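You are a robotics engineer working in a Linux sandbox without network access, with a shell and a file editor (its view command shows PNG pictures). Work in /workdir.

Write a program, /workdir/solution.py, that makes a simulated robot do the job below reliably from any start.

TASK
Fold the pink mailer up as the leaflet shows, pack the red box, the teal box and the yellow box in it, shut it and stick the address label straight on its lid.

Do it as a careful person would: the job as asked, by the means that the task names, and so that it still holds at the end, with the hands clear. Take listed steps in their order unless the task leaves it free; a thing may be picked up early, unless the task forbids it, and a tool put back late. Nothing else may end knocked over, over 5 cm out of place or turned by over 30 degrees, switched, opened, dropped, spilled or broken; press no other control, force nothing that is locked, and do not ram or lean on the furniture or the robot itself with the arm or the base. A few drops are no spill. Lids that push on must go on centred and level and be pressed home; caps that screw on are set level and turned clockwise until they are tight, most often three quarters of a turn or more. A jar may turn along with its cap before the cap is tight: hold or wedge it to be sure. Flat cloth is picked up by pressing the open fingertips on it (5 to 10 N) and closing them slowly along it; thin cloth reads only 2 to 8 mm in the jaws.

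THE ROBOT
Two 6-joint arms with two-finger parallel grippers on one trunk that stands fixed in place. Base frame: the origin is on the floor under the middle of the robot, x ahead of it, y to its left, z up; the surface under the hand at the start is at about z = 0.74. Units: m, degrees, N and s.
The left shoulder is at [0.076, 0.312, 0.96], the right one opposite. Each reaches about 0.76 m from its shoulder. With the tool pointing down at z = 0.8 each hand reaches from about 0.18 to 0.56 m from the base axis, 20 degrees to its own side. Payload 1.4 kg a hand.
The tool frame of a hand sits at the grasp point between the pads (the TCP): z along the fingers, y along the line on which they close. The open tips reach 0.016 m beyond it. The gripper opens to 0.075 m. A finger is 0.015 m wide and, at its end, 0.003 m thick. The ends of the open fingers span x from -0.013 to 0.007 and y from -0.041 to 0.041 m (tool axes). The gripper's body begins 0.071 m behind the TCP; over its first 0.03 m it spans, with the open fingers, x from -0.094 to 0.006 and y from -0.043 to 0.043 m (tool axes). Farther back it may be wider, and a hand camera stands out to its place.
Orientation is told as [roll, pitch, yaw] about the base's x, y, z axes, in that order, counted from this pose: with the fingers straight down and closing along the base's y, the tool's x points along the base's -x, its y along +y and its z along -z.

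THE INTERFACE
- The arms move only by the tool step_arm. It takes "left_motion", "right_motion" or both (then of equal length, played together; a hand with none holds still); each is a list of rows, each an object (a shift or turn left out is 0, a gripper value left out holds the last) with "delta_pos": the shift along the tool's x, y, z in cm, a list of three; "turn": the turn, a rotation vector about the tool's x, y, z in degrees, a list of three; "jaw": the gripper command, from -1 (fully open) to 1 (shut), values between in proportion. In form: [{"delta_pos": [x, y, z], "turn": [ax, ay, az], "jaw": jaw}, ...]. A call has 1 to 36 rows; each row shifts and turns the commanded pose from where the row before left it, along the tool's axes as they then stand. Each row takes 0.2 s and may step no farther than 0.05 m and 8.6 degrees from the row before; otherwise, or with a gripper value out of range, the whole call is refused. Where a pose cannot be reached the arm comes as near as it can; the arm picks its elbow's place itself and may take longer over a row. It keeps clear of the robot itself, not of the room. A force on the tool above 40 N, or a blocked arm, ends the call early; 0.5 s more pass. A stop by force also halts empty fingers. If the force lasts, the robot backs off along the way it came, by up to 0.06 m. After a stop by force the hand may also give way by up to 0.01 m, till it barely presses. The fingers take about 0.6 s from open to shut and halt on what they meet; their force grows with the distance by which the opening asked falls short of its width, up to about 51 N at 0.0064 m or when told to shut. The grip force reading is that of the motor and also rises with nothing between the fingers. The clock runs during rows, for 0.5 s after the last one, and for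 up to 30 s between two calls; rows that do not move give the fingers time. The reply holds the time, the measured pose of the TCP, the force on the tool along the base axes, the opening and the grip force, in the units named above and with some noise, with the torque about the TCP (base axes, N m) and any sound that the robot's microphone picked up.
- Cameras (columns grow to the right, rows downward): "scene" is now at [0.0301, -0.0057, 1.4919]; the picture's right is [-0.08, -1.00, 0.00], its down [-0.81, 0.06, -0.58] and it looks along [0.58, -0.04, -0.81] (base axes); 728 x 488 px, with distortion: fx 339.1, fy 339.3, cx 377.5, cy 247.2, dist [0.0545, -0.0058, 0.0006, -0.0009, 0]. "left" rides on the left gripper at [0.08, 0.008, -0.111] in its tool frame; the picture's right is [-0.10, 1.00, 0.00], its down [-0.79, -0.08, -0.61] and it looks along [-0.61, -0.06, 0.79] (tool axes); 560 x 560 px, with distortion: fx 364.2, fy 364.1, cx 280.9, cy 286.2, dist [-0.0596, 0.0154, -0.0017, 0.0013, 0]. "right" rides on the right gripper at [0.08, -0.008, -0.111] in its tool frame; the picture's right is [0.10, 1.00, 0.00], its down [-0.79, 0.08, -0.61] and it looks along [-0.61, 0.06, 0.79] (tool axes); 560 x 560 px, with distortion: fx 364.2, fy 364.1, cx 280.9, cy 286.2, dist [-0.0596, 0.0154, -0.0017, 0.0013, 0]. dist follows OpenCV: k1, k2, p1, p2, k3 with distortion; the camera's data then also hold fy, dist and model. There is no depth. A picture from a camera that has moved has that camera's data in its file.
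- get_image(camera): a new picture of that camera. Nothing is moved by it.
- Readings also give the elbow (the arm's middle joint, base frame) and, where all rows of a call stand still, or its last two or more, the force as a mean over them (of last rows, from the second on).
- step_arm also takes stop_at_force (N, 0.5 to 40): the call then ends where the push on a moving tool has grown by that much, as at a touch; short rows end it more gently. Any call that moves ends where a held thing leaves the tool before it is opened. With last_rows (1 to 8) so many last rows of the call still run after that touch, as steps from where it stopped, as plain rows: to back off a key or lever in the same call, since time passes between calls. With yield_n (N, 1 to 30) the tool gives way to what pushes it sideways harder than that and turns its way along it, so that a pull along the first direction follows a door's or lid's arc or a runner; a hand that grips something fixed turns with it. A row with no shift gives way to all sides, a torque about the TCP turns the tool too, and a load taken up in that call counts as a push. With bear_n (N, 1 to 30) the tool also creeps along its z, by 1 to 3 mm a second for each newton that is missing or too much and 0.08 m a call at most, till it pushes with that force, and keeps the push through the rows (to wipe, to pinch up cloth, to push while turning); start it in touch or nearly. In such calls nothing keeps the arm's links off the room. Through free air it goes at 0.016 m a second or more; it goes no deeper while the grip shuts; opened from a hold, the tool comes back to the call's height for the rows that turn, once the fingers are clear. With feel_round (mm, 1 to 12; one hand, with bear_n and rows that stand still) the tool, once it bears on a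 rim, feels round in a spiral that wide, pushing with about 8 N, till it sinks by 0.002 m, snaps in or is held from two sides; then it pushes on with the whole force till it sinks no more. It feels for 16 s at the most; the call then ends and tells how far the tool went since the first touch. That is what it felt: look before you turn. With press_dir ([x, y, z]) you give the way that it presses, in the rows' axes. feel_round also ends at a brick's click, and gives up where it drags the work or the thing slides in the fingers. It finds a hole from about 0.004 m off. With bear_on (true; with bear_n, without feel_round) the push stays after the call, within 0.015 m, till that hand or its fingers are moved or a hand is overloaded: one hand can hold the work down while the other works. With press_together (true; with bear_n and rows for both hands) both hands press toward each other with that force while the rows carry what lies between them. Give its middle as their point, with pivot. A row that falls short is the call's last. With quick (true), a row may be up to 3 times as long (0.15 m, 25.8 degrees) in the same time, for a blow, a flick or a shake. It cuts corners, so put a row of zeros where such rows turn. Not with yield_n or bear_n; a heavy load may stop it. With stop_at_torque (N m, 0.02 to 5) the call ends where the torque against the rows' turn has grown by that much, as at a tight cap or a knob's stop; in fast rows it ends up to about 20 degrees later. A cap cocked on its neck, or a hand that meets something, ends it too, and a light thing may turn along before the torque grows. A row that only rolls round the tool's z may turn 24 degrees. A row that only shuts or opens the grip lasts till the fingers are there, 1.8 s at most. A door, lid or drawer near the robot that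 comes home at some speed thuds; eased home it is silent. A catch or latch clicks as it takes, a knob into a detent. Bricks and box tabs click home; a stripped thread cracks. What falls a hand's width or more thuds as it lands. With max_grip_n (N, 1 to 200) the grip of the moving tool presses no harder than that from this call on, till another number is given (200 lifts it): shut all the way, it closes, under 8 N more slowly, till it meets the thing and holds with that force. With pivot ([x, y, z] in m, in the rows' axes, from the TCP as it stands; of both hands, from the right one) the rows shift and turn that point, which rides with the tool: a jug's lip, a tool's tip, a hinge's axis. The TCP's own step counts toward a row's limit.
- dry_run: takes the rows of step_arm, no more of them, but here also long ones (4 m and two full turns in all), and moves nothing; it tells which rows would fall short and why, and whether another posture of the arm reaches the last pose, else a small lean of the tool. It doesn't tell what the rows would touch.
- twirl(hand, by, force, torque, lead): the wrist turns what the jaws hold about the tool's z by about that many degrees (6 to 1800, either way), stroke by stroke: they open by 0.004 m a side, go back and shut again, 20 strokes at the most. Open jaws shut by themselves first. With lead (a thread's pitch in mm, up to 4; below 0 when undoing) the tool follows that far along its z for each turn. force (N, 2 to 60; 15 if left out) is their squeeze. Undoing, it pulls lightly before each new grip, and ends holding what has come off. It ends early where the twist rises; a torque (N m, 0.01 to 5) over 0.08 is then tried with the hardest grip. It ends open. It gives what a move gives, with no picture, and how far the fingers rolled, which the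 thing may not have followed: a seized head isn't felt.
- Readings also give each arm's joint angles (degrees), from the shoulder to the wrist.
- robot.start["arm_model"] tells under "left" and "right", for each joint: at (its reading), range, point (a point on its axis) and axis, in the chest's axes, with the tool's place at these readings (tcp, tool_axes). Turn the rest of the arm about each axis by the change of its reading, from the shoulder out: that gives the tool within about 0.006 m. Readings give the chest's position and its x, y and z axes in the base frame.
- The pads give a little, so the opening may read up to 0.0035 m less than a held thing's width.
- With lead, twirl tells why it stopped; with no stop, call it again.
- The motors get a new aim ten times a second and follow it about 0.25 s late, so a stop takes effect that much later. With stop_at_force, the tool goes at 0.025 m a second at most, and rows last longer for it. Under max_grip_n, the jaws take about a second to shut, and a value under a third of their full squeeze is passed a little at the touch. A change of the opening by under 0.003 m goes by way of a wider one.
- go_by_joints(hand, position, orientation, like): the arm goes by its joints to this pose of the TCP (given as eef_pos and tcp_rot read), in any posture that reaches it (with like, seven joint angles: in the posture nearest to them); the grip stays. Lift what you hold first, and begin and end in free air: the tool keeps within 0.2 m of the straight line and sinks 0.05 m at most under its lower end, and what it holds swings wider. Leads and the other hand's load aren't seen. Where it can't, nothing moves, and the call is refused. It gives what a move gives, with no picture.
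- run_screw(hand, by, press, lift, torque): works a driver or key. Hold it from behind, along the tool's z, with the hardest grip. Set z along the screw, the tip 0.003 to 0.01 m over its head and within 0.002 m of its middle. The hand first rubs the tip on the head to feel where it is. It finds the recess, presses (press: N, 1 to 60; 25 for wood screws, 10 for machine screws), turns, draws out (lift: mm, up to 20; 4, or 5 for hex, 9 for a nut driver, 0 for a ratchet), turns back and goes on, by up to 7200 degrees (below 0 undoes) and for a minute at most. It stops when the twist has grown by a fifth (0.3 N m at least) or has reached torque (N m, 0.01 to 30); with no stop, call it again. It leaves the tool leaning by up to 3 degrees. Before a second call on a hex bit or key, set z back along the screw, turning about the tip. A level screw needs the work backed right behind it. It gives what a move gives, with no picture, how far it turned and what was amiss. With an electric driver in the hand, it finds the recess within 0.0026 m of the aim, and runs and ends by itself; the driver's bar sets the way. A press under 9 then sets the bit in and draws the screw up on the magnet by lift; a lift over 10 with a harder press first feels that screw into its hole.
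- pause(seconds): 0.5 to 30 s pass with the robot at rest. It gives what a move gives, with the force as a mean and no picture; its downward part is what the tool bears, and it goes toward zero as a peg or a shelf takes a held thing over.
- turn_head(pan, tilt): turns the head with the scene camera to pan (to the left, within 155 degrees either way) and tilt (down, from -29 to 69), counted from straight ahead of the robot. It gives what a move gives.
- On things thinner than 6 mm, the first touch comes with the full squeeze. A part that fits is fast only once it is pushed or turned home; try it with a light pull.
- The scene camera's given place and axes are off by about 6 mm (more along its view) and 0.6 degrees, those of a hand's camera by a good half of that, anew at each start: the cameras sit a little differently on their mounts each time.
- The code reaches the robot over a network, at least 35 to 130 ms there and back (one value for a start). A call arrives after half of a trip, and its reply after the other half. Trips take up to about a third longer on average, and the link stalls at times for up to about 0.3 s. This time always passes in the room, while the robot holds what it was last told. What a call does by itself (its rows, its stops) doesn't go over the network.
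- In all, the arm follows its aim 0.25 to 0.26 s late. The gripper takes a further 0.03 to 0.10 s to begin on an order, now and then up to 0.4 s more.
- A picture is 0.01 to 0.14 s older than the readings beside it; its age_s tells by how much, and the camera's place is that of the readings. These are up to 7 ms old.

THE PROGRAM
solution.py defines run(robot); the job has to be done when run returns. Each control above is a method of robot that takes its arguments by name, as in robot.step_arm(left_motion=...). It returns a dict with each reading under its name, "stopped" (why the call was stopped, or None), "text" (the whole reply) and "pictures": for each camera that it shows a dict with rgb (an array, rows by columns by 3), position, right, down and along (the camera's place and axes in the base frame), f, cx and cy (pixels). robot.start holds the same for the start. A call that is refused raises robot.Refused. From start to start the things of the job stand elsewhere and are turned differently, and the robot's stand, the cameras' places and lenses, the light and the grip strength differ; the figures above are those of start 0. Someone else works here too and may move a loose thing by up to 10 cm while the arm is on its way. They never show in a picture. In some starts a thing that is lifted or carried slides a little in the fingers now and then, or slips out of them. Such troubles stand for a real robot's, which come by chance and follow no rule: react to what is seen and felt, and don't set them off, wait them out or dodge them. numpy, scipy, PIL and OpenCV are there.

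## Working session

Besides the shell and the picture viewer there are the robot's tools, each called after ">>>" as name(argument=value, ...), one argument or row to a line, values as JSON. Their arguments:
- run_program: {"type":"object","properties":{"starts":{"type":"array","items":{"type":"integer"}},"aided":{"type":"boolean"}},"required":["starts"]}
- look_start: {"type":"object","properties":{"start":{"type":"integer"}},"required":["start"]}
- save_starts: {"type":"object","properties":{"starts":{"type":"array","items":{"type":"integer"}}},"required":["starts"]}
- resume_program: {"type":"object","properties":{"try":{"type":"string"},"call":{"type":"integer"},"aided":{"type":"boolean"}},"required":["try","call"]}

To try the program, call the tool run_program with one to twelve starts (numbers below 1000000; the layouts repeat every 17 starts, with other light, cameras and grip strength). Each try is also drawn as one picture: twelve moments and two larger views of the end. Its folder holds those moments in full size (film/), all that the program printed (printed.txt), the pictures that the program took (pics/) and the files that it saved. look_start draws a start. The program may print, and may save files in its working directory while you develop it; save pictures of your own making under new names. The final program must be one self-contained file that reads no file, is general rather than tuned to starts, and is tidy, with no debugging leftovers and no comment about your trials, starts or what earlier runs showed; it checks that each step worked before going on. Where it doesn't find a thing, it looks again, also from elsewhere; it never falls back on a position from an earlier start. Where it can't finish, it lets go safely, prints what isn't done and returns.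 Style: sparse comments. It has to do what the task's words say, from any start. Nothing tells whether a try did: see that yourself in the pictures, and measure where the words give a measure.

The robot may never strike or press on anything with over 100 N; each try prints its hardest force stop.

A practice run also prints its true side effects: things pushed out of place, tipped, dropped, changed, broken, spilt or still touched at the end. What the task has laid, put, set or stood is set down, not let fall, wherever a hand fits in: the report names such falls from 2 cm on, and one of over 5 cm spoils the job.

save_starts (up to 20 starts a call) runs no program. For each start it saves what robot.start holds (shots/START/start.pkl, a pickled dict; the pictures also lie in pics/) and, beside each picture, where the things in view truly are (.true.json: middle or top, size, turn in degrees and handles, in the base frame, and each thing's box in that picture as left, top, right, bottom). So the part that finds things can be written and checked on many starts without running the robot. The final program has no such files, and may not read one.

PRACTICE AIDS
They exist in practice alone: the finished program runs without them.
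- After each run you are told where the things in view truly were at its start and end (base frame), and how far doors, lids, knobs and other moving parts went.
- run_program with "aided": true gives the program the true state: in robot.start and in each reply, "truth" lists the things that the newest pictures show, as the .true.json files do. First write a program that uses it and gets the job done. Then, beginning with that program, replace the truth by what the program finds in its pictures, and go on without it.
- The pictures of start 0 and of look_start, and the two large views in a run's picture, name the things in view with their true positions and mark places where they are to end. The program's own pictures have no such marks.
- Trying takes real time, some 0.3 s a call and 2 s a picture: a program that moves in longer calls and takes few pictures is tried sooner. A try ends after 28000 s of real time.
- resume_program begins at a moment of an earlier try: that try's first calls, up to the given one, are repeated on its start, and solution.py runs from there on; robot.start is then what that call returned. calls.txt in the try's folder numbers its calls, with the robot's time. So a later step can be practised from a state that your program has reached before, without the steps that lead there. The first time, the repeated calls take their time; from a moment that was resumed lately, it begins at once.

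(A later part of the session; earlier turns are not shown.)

```bash
cd /workdir && cat src/i_side.py; grep -n "roll the left wall" runs/100_start73/log.txt
```

```text
def pushing(points, force):
    """Adds a push along the way to each of the points."""
    way = np.gradient([p[:3] for p in points], axis=0)
    return [(*p, None, None)[:5] + (tuple(force * d / norm(d)),) for p, d in zip(points, way)]


def swung(point, Q, about):
    x, y, z, hand, *rest = point
    return (*(Q @ ([x, y, z] - about) + about), Q @ axes_of(hand), *rest)


def rolled(point, roll, tilt=0):
    """A point when the mailer is rolled onto the far edge of its base; one on the front wall, when that also leans out."""
    return swung(swung(point, turn(Y, -tilt), -56 * X), turn(X, roll), -91 * Y)


def inner_finger(y, z, lean, opening, roll=0, tilt=0):
    """A step in rolling a side wall: the working hand's point, and how the holding hand then holds the mailer."""
    hand = 0, -18, lean
    return rolled((*([-20, y, z] + tool(*hand) @ Y * opening * 500), hand, opening), roll), (roll, tilt)


RAISED = 20, 14
UPRIGHT = (27, 89, 32, (0, -40, 10))
BACK_EAR = [(122, 145, 62, (0, 0, 44)), (116, 113, 14), (92, 114, 14), (67, 125, 18, (0, -12, 44)), (46, 122, 22, (0, -22, 44)), (31, 109, 22, (15, -28, 42)),
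            (25, 88, 18, (30, -30, 40)), (29, 69, 12, (45, -30, 40)), (39, 57, 7, (60, -30, 30)), (49, 55, 7, (65, -30, 28))]
FRONT_EAR = [(-116, 112, 85, (0, 9, 20)), (-114, 112, 35), (-78, 122, 34, (0, 3, 20)), (-52, 122, 34, (0, -3, 20)), (-29, 110, 32, (0, -10, 20)),
             (-20, 93, 32, (0, -15, 20)), (-21, 74, 32), (-34, 58, 32, (5, -10, 10)), (-46, 55, 32, (0, -5, 10))]
ABOVE = inner_finger(70, 125, 22, 0)[0]
FROM_BELOW = [inner_finger(y, z, 40, 0, *RAISED) for y, z in ((245, 20), (240, -28), (205, -28), (202, 3), (190, 32))]
BY_OUTER = [inner_finger(y, z, 40, 0, *RAISED) for y, z in ((200, 20), (190, -28), (138, -28), (138, 0), (127, 33), (108, 48), (94, 50), (125, 50), (170, 45))]
ROLL_IN = [inner_finger(*step) for step in (
    (157, 68, 42, 0, *RAISED), (125, 80, 44, 0.03, 13, 14), (90, 84, 42, 0.05, 6, 10), (56, 82, 40, 0.048),
    (50, 64, 25, 0.046), (54, 47, 14, 0.039), (63, 32, 6, 0.029), (72, 18, 0, 0.022))]
AGAIN = [inner_finger(y, z, 40, 0.048) for y, z in ((170, 100), (150, 70), (115, 70), (85, 76))]
LOCKED = (90, 90, 90)


def side_job(rig, side, points, held=(0, 0)):
    frames = [Frame(rig, arm, flip=side) for arm in rig.arms]
    hands = [(heading, 0, lean) for heading in (90, -90) for lean in (-28, -18, -5, 8)]
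    return [[Way(m, points) for m in frames],
            [way for m in frames for way in grasps(m, hands, PLACES_ON_FRONT, lambda point: [rolled(point, *held)])]]


def ears_job(rig, side):
    return side_job(rig, side, BACK_EAR + FRONT_EAR)


def wall_job(rig, side):
    return side_job(rig, side, [point for point, _ in FROM_BELOW + ROLL_IN] + [UPRIGHT], RAISED)


def straighten(m):
    """Pulls the back wall upright by its ear."""
    state = m.rig.mailer
    low = spot(state, SIDES[m.flip] + 'back ear', 88, 118 * m.flip) * [1, m.flip, 1]
    hand = (0, 50 - state['back'], 10)
    m.reach((*low - tool(*hand) @ Z * 65, hand, 0.04))
    check(m)
    m.go(low, speed=0.08, free=True)
    clamp(m, low)
    m.go((*UPRIGHT, None, (0, 0, -1)), (*UPRIGHT[:3], (0, -50, 10), None, (-0.5, 0, -2)), speed=0.04, spin=15, tag='upright')
    m.go((*UPRIGHT[:3], None, 0.04, FREE), UPRIGHT[:3], UPRIGHT, UPRIGHT[:3] - tool(*UPRIGHT[3]) @ Z * 70, tag='off')
    m.rig.mailer['back'] = 87


def sweep(m, points, hold):
    m.go(points[1], speed=0.08, free=True)
    *along, last = pushing(points[2:], 1)
    m.go(*along, speed=0.08)
    push = 2 * np.array(last[5])
    m.rig.move({m.arm: m.path([(*last[:5], tuple(push))]), hold.arm: hold.frame.path([(*hold.points[1], None, tuple(-push))])}, speed=0.06, wait=1, tag='ear')
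    m.rig.move({m.arm: m.path([(*points[-2], None, FREE)]), hold.arm: hold.frame.path([(*hold.points[1], None, FREE)])}, speed=0.08)


def ears(rig, side, least=80):
    back, front = names = [SIDES[side] + end + ' ear' for end in ('back', 'front')]
    if rig.mailer['back'] < 55 and not back_wall(rig):
        return
    work, hold = arrange(rig, ears_job(rig, side), wall_job(rig, side))
    m = work.frame
    take(hold)
    rig.expect(*[{**dict(zip(names, shape)), 'back': rig.mailer['back'] - 8} for shape in product((86, -15), repeat=2)])
    if rig.mailer[back] < least:
        m.reach((*BACK_EAR[0], SHUT))
        check(m)
        sweep(m, BACK_EAR, hold)
        m.go(*[(x, y, 9, hand) for x, y, _, hand in BACK_EAR[-3:-5:-1]], (28, 122, 12), (15, 150, 85), speed=0.08, tag='back')
        rig.mailer[back] = 86
    if rig.mailer[front] < least - 4:
        m.reach((*FRONT_EAR[0], SHUT))
        check(m)
        sweep(m, FRONT_EAR, hold)
        m.go(*FRONT_EAR[-3:-5:-1], (-28, 118, 34), (-28, 125, 100), speed=0.08, tag='back')
    let_go(hold)
    overlook(rig)
    return min(rig.mailer[back], rig.mailer[front] + 4) >= 80 - 5 * rig.tries


def squeeze(m):
    """Squeezes the double wall and drags its inner side down, so that the tabs go into their slots."""
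    for z in (14, 32):
        for opening in (0.013, 0.008, SHUT):
            m.go((-20, 88, z, None, opening, FREE), wait=2, tag='sq')
        if m.arm.width < 0.009:
            break
        m.go((-20, 86, z, None, 0.02), (-20, 86, z), (-20, 86, 34), wait=2)
    m.go((-20, 88, z), wait=1, max_grip_n=14)
    for force in (6, 14):
        if m.rig.clicks < 2:
            m.go((-20, 88, 6, None, None, (0, 0, -force)), speed=0.04, tag='sq')
    m.go((-20, 88, m.tip()[2], None, None, FREE))
    m.go((-20, 86, m.tip()[2], None, 0.018), wait=2, max_grip_n=200)


def roll_wall(rig, side, names):
    work, hold = arrange(rig, wall_job(rig, side))
    m, held = work.frame, hold.points[1]
    outer, top, inner = map(rig.mailer.get, names)
    steps = AGAIN + ROLL_IN[3:] if outer > 30 else (BY_OUTER if top + inner > 50 else FROM_BELOW) + ROLL_IN
    points = [point for point, _ in steps]
    take(hold)
    if outer < 30 and (rig.mailer['back'] < 85 or side < 0):
        straighten(m)
    m.reach(ABOVE)
    check(m)
    rig.clicks = 0
    rig.expect(*[dict(zip(names, shape), back=84) for shape in (LOCKED, (52, 42, 42), (5, 0, 0), (5, 85, 15))])
    m.go((*points[0][:2], 170, *points[0][3:]), free=True)
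    hold.frame.go(rolled(held, *steps[0][1]), speed=0.05, spin=20, tag='rolled')
    m.go(*points[:2], free=True)
    for point, (_, pose) in zip(pushing(points[2:], 0.5), steps[2:]):
        rig.move({m.arm: m.path([point]), hold.arm: hold.frame.path([rolled(held, *pose)])}, speed=0.08, tag='side')
        if m.tip()[2] > point[2] + 23:
            m.go((*m.tip(), None, 0.05, FREE), (*points[-4][:2], 125), speed=0.08)
            hold.frame.go(held, speed=0.05)
            break
    else:
        squeeze(m)
        m.go(*points[-2:-5:-1], (*points[-4][:2], 125), speed=0.08, tag='off')
    let_go(hold)
    overlook(rig)


def seat(rig, side):
    """Presses on the top of a double wall, the fingertips across it, till both its tabs have clicked."""
    options = [Way(Frame(rig, arm, flip=side), [(0, 88, 85, (heading, -8, 0), SHUT), (0, 88, 63)]) for arm in rig.arms for heading in (-90, 90)]
    way, = arrange(rig, [options])
    m = way.frame
    m.reach(way.points[0])
    check(m)
    for u, most in ((0, 18), (24, 24), (-24, 24), (0, 28)):
        if rig.clicks < 2:
            m.go((u, 88, 70), speed=0.05, free=True)
            for force in (3, *range(most - 12, most + 1, 6)):
                if rig.clicks < 2 and m.tip()[2] > 48:
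                    m.go((u, 88, 63, None, None, (0, 0, -force)), speed=0.04, tag='top')
            m.go((u, 88, 70, None, None, FREE))
    m.go((-10, 88, 100))


def side_wall(rig, side):
    names = [SIDES[side] + part for part in ('outer', 'top', 'inner')]
    if rig.tries and rig.mailer[names[0]] < 30:
        ears(rig, side, 87)
    if rig.mailer[names[0]] < 75:
        roll_wall(rig, side, names)
    if rig.mailer[names[0]] > 75 and rig.clicks < 2:
        rig.mailer.update(zip(names, LOCKED))
        rig.expect(dict(zip(names, LOCKED)), dict(zip(names, (52, 42, 42))))
        seat(rig, side)
        overlook(rig)
    note('   clicks', rig.clicks)
    if rig.mailer[names[0]] > 75 and (rig.clicks >= 2 or rig.tries):
        rig.fix({**dict.fromkeys(names + [SIDES[side] + end + ' ear' for end in ('back', 'front')], 90), 'front': 87})
        return True
216:-- roll the left wall 
274:== roll the left wall (not yet): call 382 t 574.8 view 76 M412,-157,-12  
275:-- roll the left wall 1
296:== roll the left wall: call 411 t 605.6 view 78 M394,-156,-7 LID-20 
```

```bash
cd /workdir && sed -n 216,322p runs/100_start73/log.txt | cut -c1-220
```

```text
-- roll the left wall 
goal [455 -160 -20] -5.17 12.91 35.15 [0 0 0]
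carry right 1 (-58, -45, 32, (90, 0, 0)) 25
   peek 69 r [-1.1 -0.5 0.5] e [0 0 2.7 -0.1 -0.2 0] 102 0.64 | M363,-157,-1
   look 70 s [-2.1 0.2 -1] LBE85 LFE86 B86 F-4 LID-19 255 0.97 | M363,-157,-1 
clamp    r c [-58 -45 32] d [1 2 -2] w 1.2 F [0 0 0] | M360,-155,-1 BW86 LID-21
led      r c [-59 -47 34] d [-2 1 -1] w 1.2 F [1 0 -1] | M357,-159,-2/1 BW86 LID-21
led      r c [9 -32 34] d [-1 1 0] w 1.2 F [-2 -1 0] | M432,-159,-14/1 BW86 LID-21
led      r c [16 -25 34] d [0 0 1] w 1.2 F [-1 -1 0] | M443,-161,-20/1 BW86 LID-21
led      r c [14 -23 34] d [0 1 2] w 1.2 F [0 -1 0] | M443,-161,-21/1 BW86 LID-21
led      r c [14 -24 34] d [-1 0 -1] w 1.2 F [1 0 0] | M440,-162,-21/1 BW86 LID-21
   look 71 s [-4.3 -4.8 -0.6] LBE92 LFE86 B86 F-4 LID-18 406 0.99 | M440,-162,-21 
   ways 0 7 12.86
   peek 72 r [0.4 3.5 -1] e [0 -0.1 4.5 -0.2 0.1 0] 107 0.68 | M440,-162,-21
clamp    r c [-60 -50 28] d [0 -2 -1] w 1.2 F [-1 -1 1] | M438,-161,-21 BW86 LID-21
   miss left [3 5.2 7.3] [-3.9 1.9 -0.1]
   peek 73 l [-4.6 -1.4 -0.2] e [0.2 0.1 0.7 0 0.1 0] 163 0.77 | M438,-161,-21
rolled   r c [-68 -63 37] d [0 1 0] w 1.2 F [0 0 2] | M433,-169,-22/24 BW86 LOW5
   miss left [0.9 0.6 8] [0.4 -0.5 0.7]
side     l c [-23 194 74] d [3 1 11] w 0 F [0 0 1] | M433,-169,-22/24 BW86 LOW5
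side     l c [-23 180 102] d [-1 3 3] w 0 F [0 1 0] | M433,-169,-22/24 BW86 LIW2 LOW9 LWT2
side     l c [-23 159 125] d [-1 8 5] w 0 F [-1 1 0] | M434,-170,-23/25 BW86 LIW7 LOW15 LWT7
side     l c [-24 116 148] d [-3 6 5] w 0 F [-3 1 0] | M435,-170,-23/23 FW87 LIW12 LOW32 LWT16
side     l c [-22 111 118] d [1 5 8] w 29.8 F [1 1 3] | M437,-170,-23/17 FW87 LIW6 LOW59 LWT10
side     l c [-21 98 87] d [2 5 7] w 49.8 F [0 0 2] | M436,-166,-23/9 FW87 LIW5 LOW83 LWT9
side     l c [-21 71 66] d [7 11 6] w 47.5 F [1 1 1] | M437,-164,-22 LIW14 LWT31
side     l c [-22 68 54] d [7 7 10] w 46.4 F [-1 1 1] | M437,-164,-22 LIW12 LWT62
side     l c [-23 70 42] d [7 3 10] w 38.9 F [-2 0 2] | M437,-164,-22 LIW12
side     l c [-24 74 30] d [7 0 14] w 29.1 F [-2 1 2] | M437,-163,-22 LIW27 LWT100
side     l c [-24 80 17] d [8 0 12] w 19.7 F [-2 0 2] | M437,-164,-22 LIW57 LWT102
   >> ['stopped in row 3 (left hand): the held thing left the tool; the commanded pose is now the measured one']
sq       l c [-15 82 30] d [0 0 0] w 13.3 F [0 0 0] | M437,-164,-22 LIW77
sq       l c [-24 85 13] d [8 -4 17] w 8.3 F [3 0 4] | M437,-165,-22 LIW100 LWT76
sq       l c [-24 85 13] d [8 -4 16] w 7.8 F [1 -1 4] | M437,-165,-22 LIW102 LWT74
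sq       l c [-24 85 5] d [7 -3 22] w 7.2 F [-3 3 14] | M437,-165,-22 LIW105 LWT74
sq       l c [-24 85 5] d [6 -4 15] w 7.6 F [-2 0 20] | M437,-165,-22 LIW105 LWT74
off      l c [-22 68 124] d [-1 3 -3] w 46.2 F [-2 0 -1] | M437,-163,-22 LIW106 LWT73
   look 74 s [-4.3 -0.5 -0.9] LBE84 LFE79 LI93 LO88 LT93 B86 F-3 LID-18 507 0.99 | M437,-163,-22 
   ways 3 0 25.36
   peek 75 r [5 4.8 0.1] e [-0.2 -0.2 3.7 0 0 0] 81 0.93 | M437,-163,-22
top      r c [3 95 59] d [-2 0 4] w 0 F [1 0 7] | M437,-163,-22 BW86 LIW105 LWT74 LID-20
top      r c [3 95 59] d [-2 0 4] w 0 F [0 2 10] | M437,-163,-22 BW86 LIW105 LWT74 LID-20
top      r c [3 95 59] d [-2 0 3] w 0 F [0 1 15] | M437,-163,-22 BW86 LIW105 LWT74 LID-20
top      r c [3 95 59] d [-1 -2 1] w 0 F [-2 -1 23] | M437,-163,-22 BW86 LIW104 LWT74 LID-20
top      r c [27 95 59] d [-3 -3 4] w 0 F [-1 0 6] | M436,-164,-22 BW86 LIW105 LWT74 LID-20 TF-2
top      r c [27 95 59] d [-4 -3 3] w 0 F [0 2 16] | M436,-164,-22 BW86 LIW105 LWT74 LID-20 TF-2
top      r c [27 95 59] d [-4 -3 1] w 0 F [-1 1 22] | M436,-164,-22 BW86 LIW104 LWT74 LID-20 TF-2
top      r c [27 95 59] d [-6 -4 -1] w 0 F [-1 2 28] | M436,-164,-22 BW86 LIW104 LWT74 LID-20 TF-2
top      r c [-21 94 59] d [0 -3 4] w 0 F [1 2 8] | M412,-156,-12 BW86 LIW105 LWT74 LID-20 TF-2
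top      r c [-21 94 59] d [0 -4 3] w 0 F [-1 -1 16] | M412,-156,-12 BW86 LIW104 LWT74 LID-20 TF-2
top      r c [-21 94 59] d [-1 -3 2] w 0 F [0 -1 21] | M412,-156,-12 BW86 LIW104 LWT74 LID-20 TF-2
top      r c [-21 94 59] d [-2 -5 0] w 0 F [0 0 26] | M412,-156,-12 BW86 LIW104 LWT74 LID-20 TF-2
top      r c [3 95 59] d [-3 -3 4] w 0 F [0 1 8] | M412,-156,-12 BW86 LIW105 LWT74 LID-20 TF-2
top      r c [3 95 59] d [-4 -3 2] w 0 F [-1 0 21] | M413,-156,-12 BW86 LIW104 LWT74 LID-20 TF-2
top      r c [3 95 59] d [-5 -4 0] w 0 F [-2 1 26] | M413,-156,-12 BW86 LIW104 LWT74 LID-20 TF-2
top      r c [3 95 59] d [-7 -6 -5] w 0 F [-1 1 30] | M413,-156,-12 BW86 LIW104 LWT75 LID-20 TF-2
   look 76 s [-24 6.9 10.2] LBE85 LFE85 LI93 LO88 LT93 B86 F-4 LID-18 566 0.97 | M412,-157,-12 
   clicks 0
== roll the left wall (not yet): call 382 t 574.8 view 76 M412,-157,-12  
-- roll the left wall 1
   ways 3 0 32.83
   peek 77 r [3.8 3.1 0] e [-0.2 -0.1 4.4 0 0 0] 76 0.96 | M412,-157,-12
top      r c [3 92 59] d [-4 -3 4] w 0 F [-1 0 10] | M412,-156,-12 BW86 LIW104 LWT74 LID-20
top      r c [3 92 59] d [-5 -3 4] w 0 F [-1 0 14] | M413,-156,-12 BW86 LIW104 LWT74 LID-20
top      r c [3 92 59] d [-6 -2 3] w 0 F [-1 0 16] | M413,-156,-12 BW86 LIW104 LWT74 LID-20
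top      r c [3 92 59] d [-6 -4 2] w 0 F [-1 1 24] | M413,-156,-12 BW86 LIW104 LWT74 LID-20
top      r c [27 92 59] d [-5 -2 4] w 0 F [-2 -1 7] | M417,-157,-14 BW86 LIW104 LWT74 LID-20 TF-2
top      r c [27 92 59] d [-6 -1 3] w 0 F [-1 1 18] | M417,-157,-14 BW86 LIW104 LWT74 LID-20 TF-2
top      r c [27 92 59] d [-6 -1 2] w 0 F [-2 1 22] | M417,-157,-14 BW86 LIW104 LWT74 LID-20 TF-2
top      r c [27 92 59] d [-8 -3 -1] w 0 F [-2 1 29] | M417,-157,-14 BW86 LIW103 LWT75 LID-20 TF-2
top      r c [-21 92 59] d [1 -2 4] w 0 F [0 0 7] | M391,-154,-5 BW86 LIW104 LWT74 LID-20 TF-2
top      r c [-21 92 59] d [0 -3 3] w 0 F [0 2 18] | M391,-154,-5 BW86 LIW104 LWT74 LID-20 TF-2
top      r c [-21 92 59] d [-1 -2 2] w 0 F [1 0 22] | M391,-154,-5 BW86 LIW104 LWT74 LID-20 TF-2
top      r c [-21 92 59] d [-2 -4 0] w 0 F [0 -1 28] | M391,-154,-5 BW86 LIW103 LWT75 LID-20 TF-2
top      r c [3 92 59] d [-5 -2 4] w 0 F [0 1 12] | M394,-155,-7 BW86 LIW104 LWT74 LID-20 TF-2
top      r c [3 92 59] d [-7 -2 2] w 0 F [-3 1 23] | M394,-155,-7 BW86 LIW103 LWT75 LID-20 TF-2
top      r c [3 92 59] d [-8 -4 0] w 0 F [-2 1 27] | M394,-155,-7 BW86 LIW103 LWT75 LID-20 TF-2
top      r c [3 92 59] d [-10 -5 -5] w 0 F [-2 0 32] | M394,-155,-7 BW86 LIW103 LWT75 LID-20 TF-2
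   look 78 s [-17.9 1.4 5] LBE84 LFE84 LI93 LO87 LT93 B86 F-3 LID-18 550 0.99 | M394,-156,-7 LID-20
   clicks 0
== roll the left wall: call 411 t 605.6 view 78 M394,-156,-7 LID-20 
-- pack the teal box 
   ways 0 0 10.89
box teal [448.9 156.5 -1.1] 10 10.89 50 (0, 0, 0, 40)
   ways 0 0 10.89
   ** moved teal box [30 -6 0]
== pack the teal box (not yet): call 416 t 611.1 view 80 M394,-156,-7 BW86 LIW104 LWT74 LID-20 
-- pack the teal box 1
   look 81 s [-0.5 1.2 -0.3] B86 F-4 LID-18 517 0.95 | M394,-156,-7 
   packed 0
   ways 0 0 12.56
box teal [478 151.5 -2.2] 10 12.56 50 (0, 0, 0, 40)
   ways 0 0 12.56
down     l c [44 312 16] d [2 -1 -3] w 75 F [-2 1 1] | M394,-156,-7 BW86 LIW104 LWT74
grip     l c [44 312 16] d [2 -1 -3] w 47.9 F [0 1 1] | M394,-156,-7 BW86 LIW104 LWT74
lifted   l c [44 312 74] d [1 -1 -2] w 47.9 F [1 0 0] | M394,-156,-7 BW86 LIW104 LWT74 LID-20
   look 84 s [0.1 0 -0.1] B86 F-3 LID-18 532 0.97 | M394,-156,-7 
   ways 0 0 12.62
   peek 85 l [-3.3 -3.9 0.3] e [0.1 0.2 -0.1 0 0 0] 74 0.91 | M394,-156,-7
in       l c [16 -44 38] d [-1 -4 -1] w 47.9 F [0 0 1] | M394,-156,-7 BW86 LIW104 LWT74 LID-20
low      l c [16 -44 15] d [-1 -3 -3] w 47.9 F [-1 2 1] | M394,-156,-7 BW86 LIW104 LID-20
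laid     l c [40 -44 12] d [-2 0 -5] w 47.9 F [-4 4 3] | M395,-156,-7 BW86 LIW62 LID-20
open     l c [38 -44 12] d [1 -3 -3] w 54.8 F [1 -1 0] | M393,-158,-5 BW86 LIW62 LID-20
out      l c [16 -44 100] d [1 -2 -2] w 54.8 F [0 0 0] | M393,-158,-5 BW86 LIW62 LID-20 TF-2
   look 86 s [-1.2 -4.6 2] B86 F-3 LID-18 316 0.6 | M393,-158,-5 
   packed 302
```

```bash
cd /workdir && sed -n 255,336p runs/100_start84/log.txt | cut -c1-200; cat src/j_pack.py
```

```text
led      r c [-14 -19 34] d [0 -1 0] w 1.2 F [0 -1 0] | M428,-128,-21 BW88 LID-10
led      r c [-13 -20 34] d [0 -2 0] w 1.2 F [-2 0 -1] | M428,-127,-21 BW88 LID-10
   look 78 s [-1.7 -2.1 0.2] LBE89 LFE86 B90 F6 LID-14 377 0.92 | M428,-127,-20 
   ways 0 7 13.27
   peek 79 r [1.1 2.5 -0.8] e [0 -0.1 5.1 0 -0.3 0] 95 0.67 | M428,-127,-20
clamp    r c [-59 -51 27] d [1 -2 0] w 1.2 F [1 0 0] | M428,-128,-21 BW88 LID-10
   peek 80 l [-2.5 -2.8 -0.3] e [0.1 0.1 0.4 0.1 0.1 0] 151 0.77 | M428,-128,-21
rolled   r c [-66 -64 36] d [2 1 2] w 1.2 F [0 -1 4] | M424,-136,-21/25 BW88
side     l c [-20 193 74] d [-2 -1 8] w 0 F [0 0 -1] | M424,-136,-21/25 BW88 LOW6
side     l c [-21 180 103] d [-3 0 7] w 0 F [-2 1 0] | M424,-136,-21/25 BW88 LIW2 LOW11 LWT2
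side     l c [-21 159 126] d [-2 3 7] w 0 F [0 2 -2] | M425,-137,-22/25 BW88 LIW8 LOW16 LWT9
side     l c [-21 115 148] d [-4 0 7] w 0 F [0 0 1] | M425,-137,-22/25 LIW9 LOW40 LWT9
side     l c [-19 111 119] d [-2 5 4] w 30.2 F [0 0 1] | M426,-135,-22/19 LIW4 LOW61 LWT5
side     l c [-18 97 88] d [0 4 5] w 50.2 F [2 0 0] | M426,-130,-21/12 LIW4 LOW87 LWT5
side     l c [-19 71 66] d [5 10 4] w 48 F [1 2 1] | M424,-131,-21 LIW13 LWT31
side     l c [-20 67 54] d [4 4 8] w 45.8 F [0 2 2] | M424,-131,-21 LIW11 LWT65
side     l c [-20 69 42] d [4 0 9] w 38.9 F [-2 1 1] | M424,-131,-21 LIW11
side     l c [-21 74 30] d [5 -2 15] w 28.8 F [-2 0 3] | M424,-131,-21 LIW20 LWT104
side     l c [-21 80 18] d [6 -5 11] w 21.8 F [-2 0 1] | M424,-131,-21 LIW52 LWT104
sq       l c [-21 85 14] d [7 -5 14] w 14.9 F [2 -1 5] | M424,-131,-21 LIW67 LWT98
sq       l c [-21 85 14] d [7 -5 14] w 12.2 F [2 1 5] | M424,-131,-21 LIW82 LWT86
sq       l c [-21 85 14] d [7 -5 14] w 12 F [1 -1 5] | M424,-131,-21 LIW83 LWT86
sq       l c [-21 85 32] d [1 -1 3] w 13.2 F [1 -1 1] | M424,-128,-21/1 LIW77
sq       l c [-21 85 32] d [1 -1 3] w 11.5 F [3 1 0] | M424,-128,-21/1 LIW84 LWT85
sq       l c [-21 85 32] d [0 -1 3] w 9.6 F [-1 1 1] | M424,-127,-21/1 LIW94 LWT78
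sq       l c [-21 85 6] d [-6 -1 -4] w 20.4 F [0 -1 3] | M426,-127,-20/1 LIW85 LWT85
sq       l c [-21 85 6] d [-8 -2 -7] w 20.4 F [0 -1 12] | M425,-127,-20 LIW85 LWT85
off      l c [-20 67 125] d [1 4 3] w 45.6 F [0 0 -1] | M426,-127,-20 LIW54 LOW51 LWT56
   look 81 s [-2.4 0.5 0.3] LBE75 LFE86 LI17 LO47 LT90 B89 F7 LID-13 400 0.99 | M426,-127,-20 TF2
   clicks 0
== roll the left wall (not yet): call 391 t 629.1 view 81 M426,-127,-20 TF2 
-- roll the left wall 1
   ways 0 7 13.42
   peek 82 r [-0.7 2.7 -0.1] e [0 -0.1 2.1 -0.1 -0.9 0] 244 0.93 | M426,-127,-20
clamp    r c [-60 -53 30] d [0 -2 0] w 1.2 F [-1 -1 0] | M424,-125,-20 BW87 LIW54 LID-9
   peek 83 l [-3.8 -0.8 -0.2] e [0.2 0 0.1 0.1 0 0] 173 0.86 | M424,-125,-20
   miss left [0.9 1 8.5] [0.9 -0.2 0.5]
rolled   r c [-60 -53 30] d [0 -1 0] w 1.2 F [-1 -1 0] | M424,-125,-20 BW87 LID-9
side     l c [-21 131 55] d [-2 -2 6] w 48 F [2 1 -1] | M424,-125,-20 LIW54 LOW51 LWT56
side     l c [-21 101 61] d [-1 0 7] w 48 F [-1 2 0] | M424,-126,-20 LIW54 LOW58 LWT56
side     l c [-21 72 67] d [-1 -1 11] w 48 F [0 1 0] | M424,-126,-20 LIW54 LWT56
side     l c [-22 69 54] d [1 -2 17] w 46.1 F [-1 1 2] | M424,-126,-20 LIW54 LWT56
side     l c [-23 71 42] d [3 -2 23] w 38.9 F [-3 1 7] | M424,-126,-20 LIW54 LWT56
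side     l c [-23 75 30] d [0 2 5] w 28.8 F [-1 0 1] | M424,-126,-20 LIW73 LWT70
side     l c [-23 81 18] d [0 -1 6] w 21.8 F [-1 1 1] | M424,-126,-20 LIW79 LWT82
sq       l c [-23 86 14] d [1 -2 10] w 13.2 F [1 -1 4] | M424,-127,-20 LWT82
   >> ['stopped in row 3 (left hand): the held thing left the tool; the commanded pose is now the measured one']
sq       l c [-22 87 24] d [0 0 0] w 6.7 F [0 1 0] | M424,-127,-20 LIW102 LWT78
sq       l c [-23 86 14] d [1 -1 9] w 5.5 F [0 0 7] | M425,-127,-20 LIW102 LWT78
sq       l c [-23 86 6] d [0 -1 15] w 6.2 F [-3 1 15] | M425,-127,-20 LIW102 LWT79
   >> ['heard: click, click']
sq       l c [-23 86 6] d [-1 -1 13] w 6.2 F [-2 1 22] | M425,-127,-20 
off      l c [-22 69 125] d [0 1 -2] w 46.3 F [-1 0 0] | M424,-126,-20 
   look 84 s [-2.5 0.9 0] LBE81 LFE78 LI90 LO88 LT90 B89 F7 LID-13 436 0.96 | M424,-126,-20 TF2
   clicks 2
== roll the left wall: call 420 t 670.4 view 84 M424,-126,-20 TF2 
-- pack the teal box 
   ways 0 0 36
box teal [477.9 195.8 5.3] 10 36 50 (0, 0, 0, 40)
   ways 0 0 36
   ** moved teal box [4 -26 0]
== pack the teal box (not yet): call 425 t 677.6 view 86 M424,-126,-20  
-- pack the teal box 1
   look 87 s [-0.1 0.7 0] B89 F7 LID-13 415 0.91 | M424,-126,-20 
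   packed 0
   ways 0 0 36
box teal [482.4 166.6 4.5] 10 36 50 (0, 0, 0, 40)
   ways 0 0 36
down     l c [-29 292 15] d [0 -3 -3] w 74.9 F [0 0 1] | M424,-126,-20 BW87
grip     l c [-29 292 15] d [0 -2 -4] w 48 F [0 -1 1] | M424,-126,-20 BW87
lifted   l c [-29 292 73] d [1 -2 -1] w 48 F [0 0 -2] | M424,-126,-20 BW87
   look 90 s [0.3 -0.2 0] B89 F7 LID-13 415 0.93 | M424,-126,-20 
   ways 0 0 36
   peek 91 l [-1.1 -3 0] e [0 0.1 -1.2 0.1 0.1 0] 79 1 | M424,-126,-20
in       l c [19 -43 39] d [-3 0 -4] w 48 F [-1 1 1] | M424,-126,-20 BW87 LID-9
low      l c [19 -43 16] d [-1 0 -3] w 48 F [1 -1 0] | M424,-126,-20 BW87 LID-9
laid     l c [43 -43 13] d [-5 1 -6] w 48 F [-1 2 4] | M425,-127,-20 BW87 LID-9
open     l c [38 -43 13] d [0 -1 -3] w 55 F [1 0 0] | M423,-129,-18 BW87 LID-9
out      l c [16 -43 101] d [1 -1 -4] w 55 F [2 -1 -1] | M423,-129,-18 BW87 LID-9 TF2
   look 92 s [-1.4 -2.6 1.7] B89 F7 LID-13 398 0.93 | M423,-129,-18 
   packed 370


GOODS = {'teal': np.array([0.05, 0.05, 0.02]), 'yellow': np.array([0.055, 0.045, 0.018]), 'red': np.array([0.1, 0.04, 0.018])}
BOARD, FLOOR = 0.01, 0.0016


def blobs(view, mask, least):
    """The outlines of a mask's larger parts: each filled, and as points where nothing hides it."""
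    mask = morph(morph(mask & (view.hidden == 0), cv2.MORPH_OPEN, 3), cv2.MORPH_CLOSE, 5)
    near = cv2.dilate(cv2.copyMakeBorder(view.hidden[1:-1, 1:-1], 1, 1, 1, 1, cv2.BORDER_CONSTANT, value=255), np.ones((5, 5), np.uint8))
    found = cv2.findContours(mask.astype(np.uint8), cv2.RETR_EXTERNAL, cv2.CHAIN_APPROX_NONE)[0]
    for line in sorted(found, key=cv2.contourArea, reverse=True)[:6]:
        edge = line[near[line[:, 0, 1], line[:, 0, 0]] == 0, 0]
        if cv2.contourArea(line) > least and len(edge) > 20:
            yield cv2.drawContours(np.zeros_like(near), [line], 0, 1, -1) > 0, edge[::1 + len(edge) // 120].astype(float)


def outside(points, P):
    n = (np.roll(P, -1, 0) - P)[:, ::-1] * [1, -1]
    return dot(points[:, None] - P, n / (norm(n)[:, None] + 1e-9)).max(1)


def fit_cuboid(view, blob, size, pose, start, firm=0.02):
    """Fits the values for pose(values) to a blob that holds a box's top and any part of its shaded sides.
    Gives how well they agree, how much of the top is in view, and the values."""
    region, edge = blob

    def hulls(x):
        centre, R = pose(x)
        uv = view.project(corners(*np.outer(size, [-0.5, 0.5])) @ R.T + centre)
        return [P[cv2.convexHull(P.astype(np.float32), returnPoints=False)[:, 0]] for P in (uv[1::2], uv)]

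    def miss(x):
        top, whole = (outside(edge, P) + 0.7 for P in hulls(x))
        return np.r_[np.minimum(top, 0) + np.maximum(whole, 0) + 0.03 * whole, firm * (x - start)]
    x = least_squares(miss, start, loss='soft_l1', max_nfev=20).x
    top, whole = (cv2.fillConvexPoly(np.zeros_like(view.hidden), np.round(P * 8).astype(np.int32), 1, shift=3) > 0 for P in hulls(x))
    seen = top & (view.hidden == 0)
    return (seen & region).sum() / (1 + (seen | region & ~whole).sum()), seen.sum() / (1 + cv2.contourArea(hulls(x)[0].astype(np.float32))), x


def tinted(view, name):
    r, g, b = np.moveaxis(view.log - view.white, -1, 0)
    return {'teal': (r - g < -0.055) & (b - g > -0.2), 'yellow': (b - g < -0.3) & (r - g < 0.38), 'red': (r - g > 0.42) & (abs(b - g) < 0.25),
            'board': (g < np.percentile(g, 90) - 0.5) & (r - g < 0.3) & (b - g > 0.3 * (r - g) - 0.01)}[name]


def see_box(view, name):
    """The place of a box that lies flat, or None. Cloths have the same colours, so off the board the fit must be better."""
    size, best, board = GOODS[name], (0.7, None), tinted(view, 'board')
    for blob in blobs(view, tinted(view, name), 120):
        ring = morph(blob[0], cv2.MORPH_DILATE, 13) & ~morph(blob[0], cv2.MORPH_DILATE, 5) & (view.hidden == 0)
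        level = BOARD if board[ring].sum() > 0.3 * ring.sum() else 0
        z = TABLE + level + size[2] / 2
        centre = view.onto(np.argwhere(blob[0]).mean(0)[::-1], z)[0]
        area = blob[0].sum() * (norm(centre - view.p) / view.K[0, 0]) ** 2 / size[0] / size[1]
        if norm(centre - shoulder(1)) > 0.78 or not 0.2 < area < 2.5:
            continue
        for a in range(0, 180, 30):
            share, seen, x = fit_cuboid(view, blob, size, lambda x: (centre + x * [0.001, 0.001, 0], turn(Z, x[2])), np.r_[0, 0, a])
            if seen > (0.5 if level else 0.9) and share + 5 * level > best[0]:
                best = (share + 5 * level, dict(zip('xya', (*centre[:2] + x[:2] / 1000, x[2])), level=level))
    return best[1]


def see_close(view, name, box):
    """The place of a box as the hand's camera sees it from nearby, or None if it is not about where it was."""
    size, best = GOODS[name], (0.65, None)
    centre = np.array([box['x'], box['y'], TABLE + box['level'] + size[2] / 2])
    for blob, a in product(blobs(view, tinted(view, name), 600), box['a'] + np.array([0, 90])):
        share, seen, x = fit_cuboid(view, blob, size, lambda x: (centre + x[:3] / 1000, turn(Z, a + x[3])), np.zeros(4), np.array([0.2, 0.2, 0.6, 0.2]))
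        if seen > 0.5 and share > best[0] and norm(x * [1, 1, 2, 1]) < 30:
            best = (share, dict(zip('xyza', (*centre[:2] + x[:2] / 1000, x[2] / 2000, box['a'] + x[3]))))
    return best[1]


def vantages(rig, arm):
    """Pictures of the table: from the head, with the head turned, then from above with a hand."""
    park(rig, *rig.arms)
    yield rig.view()
    rig.call('turn_head', pan=25 * arm.side, tilt=60)
    view = rig.view()
    rig.call('turn_head', pan=0, tilt=60)
    yield view
    for x, y in ((0.3, 0.36), (0.42, 0.36), (0.36, 0.14)):
        travel(rig, {arm: (np.array([x, y * arm.side - 0.09, 0.97]), tool(0, nod=15), OPEN)})
        yield rig.view(arm)


def find(rig, arm, see, what):
    for view in vantages(rig, arm):
        found = see(view)
        if found:
            return found
    raise Trouble(f'the {what} was not found')


# for each box: the place of the middle of its back face in the mailer, and the hands that may put it there
SLOTS = {'teal': ((57, -39), [(0, 0, 7, 40)]), 'yellow': ((57, 29), [(0, 0, 0, 40)]),
         'red': ((-3, 0), [(heading, 10, 0, nod) for heading in (90, -90) for nod in (0, 15, 30)])}


def bite(hand, z=0):
    """From a box's foot to the fingertips."""
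    return unit(hand[0]) * hand[3] / 8 + Z * (z + 9 - hand[3] / 20)


def slot_ways(rig, name):
    (u, v), hands = SLOTS[name]
    return [Way(Frame(rig, rig.left, u, v), [(*bite(hand, 85) - 24 * X, hand), tuple(bite(hand) - 24 * X)]) for hand in hands]


def pack_job(rig, name):
    return [slot_ways(rig, name)]


def grips(rig, name, box):
    """Margin, frame at the box, width and way into the mailer for each possible grip, the best first."""
    out, arm, here = [], rig.left, place_of(rig.mailer)[None]
    for way, turned in product(slot_ways(rig, name), (0, 90, 180, 270)):
        hand = way.points[0][3]
        width = GOODS[name][int((hand[0] + turned) % 180 == 0)]
        m = Frame(rig, arm, way=turned, thing=box)
        pick = Way(m, [(*bite(hand, box['level'] * 1000 + z), (hand[0], 0, 0, hand[3])) for z in (60, 0)])
        if width < 0.06:
            out.append((min(pick.margin(place_of(box)[None], 1)[0], max(way.margin(here)[0], 4 + hand[3] / 30)), pick, width, way))
    return sorted(out, key=lambda g: -min(g[0], 10) - g[0] / 50 - g[2] * 200)


def fetch(rig, name, box, by):
    """Draws a box that lies too far off nearer: two fingertips hook behind it, or else bear on its top."""
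    arm, level = rig.left, box['level'] * 1000
    quarter = round(wrap(bearing(place_of(box) - shoulder(arm.side)) - box['a']) / 90)
    m, hand = Frame(rig, arm, way=90 * quarter, thing=box), (0, 0, 0, 42)
    x, z, push = GOODS[name][quarter % 2] * 500 + 20, level + 9, FREE
    if arm.room(*m.path([(x, 0, z, hand)])[0][:2]) < 2:
        x, z, push = -6, level + GOODS[name][2] * 1000, (0, 0, -2.5)
    m.reach((x - 6, 0, level + 55, hand, 0.03))
    m.go((x, 0, level + 35), (x, 0, z + 2), speed=0.06, free=True)
    m.go((x, 0, z, None, None, push), (x - 18 - min(130, by), 0, z), speed=0.06, tag='fetched')
    m.go((*m.tip() + (12, 0, 8), None, None, FREE), m.tip() + (15, 0, 70))


def pick_up(rig, name):
    arm = rig.left
    box = find(rig, arm, lambda view: see_box(view, name), name + ' box')
    margin, pick, width, way = grips(rig, name, box)[0]
    note('box', name, place_of(box) * [1000, 1000, 1], box['level'] * 1000, margin, width * 1000, pick.points[0][3])
    beyond = norm((place_of(box) - shoulder(arm.side))[:2]) * 1000 - (460 if name == 'red' else 545)
    if margin < 3 and beyond > 15:
        return fetch(rig, name, box, beyond)
    if margin < -4:
        raise Trouble(f'the {name} box lies where it cannot be gripped')
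    arrange(rig, [[way]], least=3)
    m, (above, low) = pick.frame, pick.points
    m.reach((*above, OPEN))
    m.go((*low[:2], low[2] + 30), speed=0.08, free=True)
    m.thing = see_close(rig.view(arm), name, box) or box
    if m.thing is box and rig.tries < 2:
        return m.go(above)
    m.go((*low[:2], low[2] + 20, low[3]), low, speed=0.06, tag='down')
    m.go((*low, SHUT), wait=3, tag='grip')
    size = min((GOODS[name], GOODS[name][[1, 0, 2]]), key=lambda size: abs(size[1] - arm.width - 0.001))
    held = abs(size[1] - arm.width - 0.001) < 0.004
    m.go(*[(*low, OPEN)] * (3 - 3 * held), (*low[:2], 75), speed=0.1, free=True, tag='lifted')
    if held and arm.width > size[1] - 0.005:
        arm.load, arm.source, rig.carried = size[0] / 2, (m, above, low, above), (size, way.points[0][3])


def lay_in(rig, name):
    """Sets the held box down in its place."""
    size, hand = rig.carried
    look(rig)
    way = arrange(rig, [[way for way in slot_ways(rig, name) if way.points[0][3] == hand]], least=1)[0]
    m, arm, above = way.frame, way.arm, way.points[0]
    width, depth = size[1], size[hand[0] // 90 % 2] * 1000
    m.reach(above)
    if arm.width < width - 0.005:
        arm.load = 0
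        return
    check(m)
    tilt = tool(*hand) @ tool(0, nod=hand[3]).T
    height = -(corners(*np.outer(size, [-500, 500])) @ tilt.T)[:, 2].min()
    x, y, z = [-depth / 2, 0, FLOOR * 1000 + height] + tilt @ (bite((0, 0, 0, hand[3])) - Z * size[2] * 500)
    clear, past = (-18, 6) if hand[0] == 0 else (-2 - min(rig.tries, 3), 11)
    m.go((x + clear, y, z + 75, hand), (x + clear, y, z + 26), speed=0.06, tag='in')
    m.go((x + clear, y, z + 3), speed=0.04, tag='low')
    if m.tip()[2] > z + 14:
        m.go((x + clear, y, z + 75), speed=0.06)
        raise Trouble(f'the {name} box does not go down into the mailer')
    m.go((x + past, y, z + 2), (x + past, y, z, None, None, (0, 0, -2)), speed=0.04, tag='laid')
    if m.tip()[2] > z + 5:
        m.go((x + past, y, z), wait=5, max_grip_n=3, tag='ease')
    x = m.tip()[0]
    m.go((x, y, z), (x, y, z, None, width + 0.005, FREE), wait=3, max_grip_n=200, tag='open')
    m.go((x, y, 35), (x - 4 + clear, y, 100), speed=0.08, free=True, tag='out')
    arm.load = 0


def packed(rig, name):
    """Whether a scene picture shows the box's colour within the mailer's rim."""
    view = overlook(rig)
    Q = turn(Z, rig.mailer['a'])
    inside = view.fill([np.array([[-54, -84, 62], [58, -84, 62], [58, 84, 62], [-54, 84, 62]]) / 1000 @ Q.T + place_of(rig.mailer) * [1, 1, 0] + TABLE * Z]) > 0
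    note('   packed', (morph(tinted(view, name), cv2.MORPH_OPEN, 3) & inside).sum())
    return (morph(tinted(view, name), cv2.MORPH_OPEN, 3) & inside).sum() > 150


def pack(rig, name):
    if not rig.left.load:
        if rig.tries and packed(rig, name):
            return True
        arrange(rig, pack_job(rig, name), *[pack_job(rig, other) for other in GOODS])
        pick_up(rig, name)
    if rig.left.load:
        lay_in(rig, name)
        return packed(rig, name)
```

```bash
cd /workdir && for f in runs/09[5-9]_*/log.txt runs/100_*/log.txt; do echo -n "$(echo $f | cut -d/ -f2): "; grep -E "^   clicks|^top" $f | awk '{ if ($1=="top") t++; else { printf "%s%s ", $2, (t? "(seat" t ")" : ""); t=0 } }'; echo; done | column -c 200
```

```text
bash: column: command not found
```

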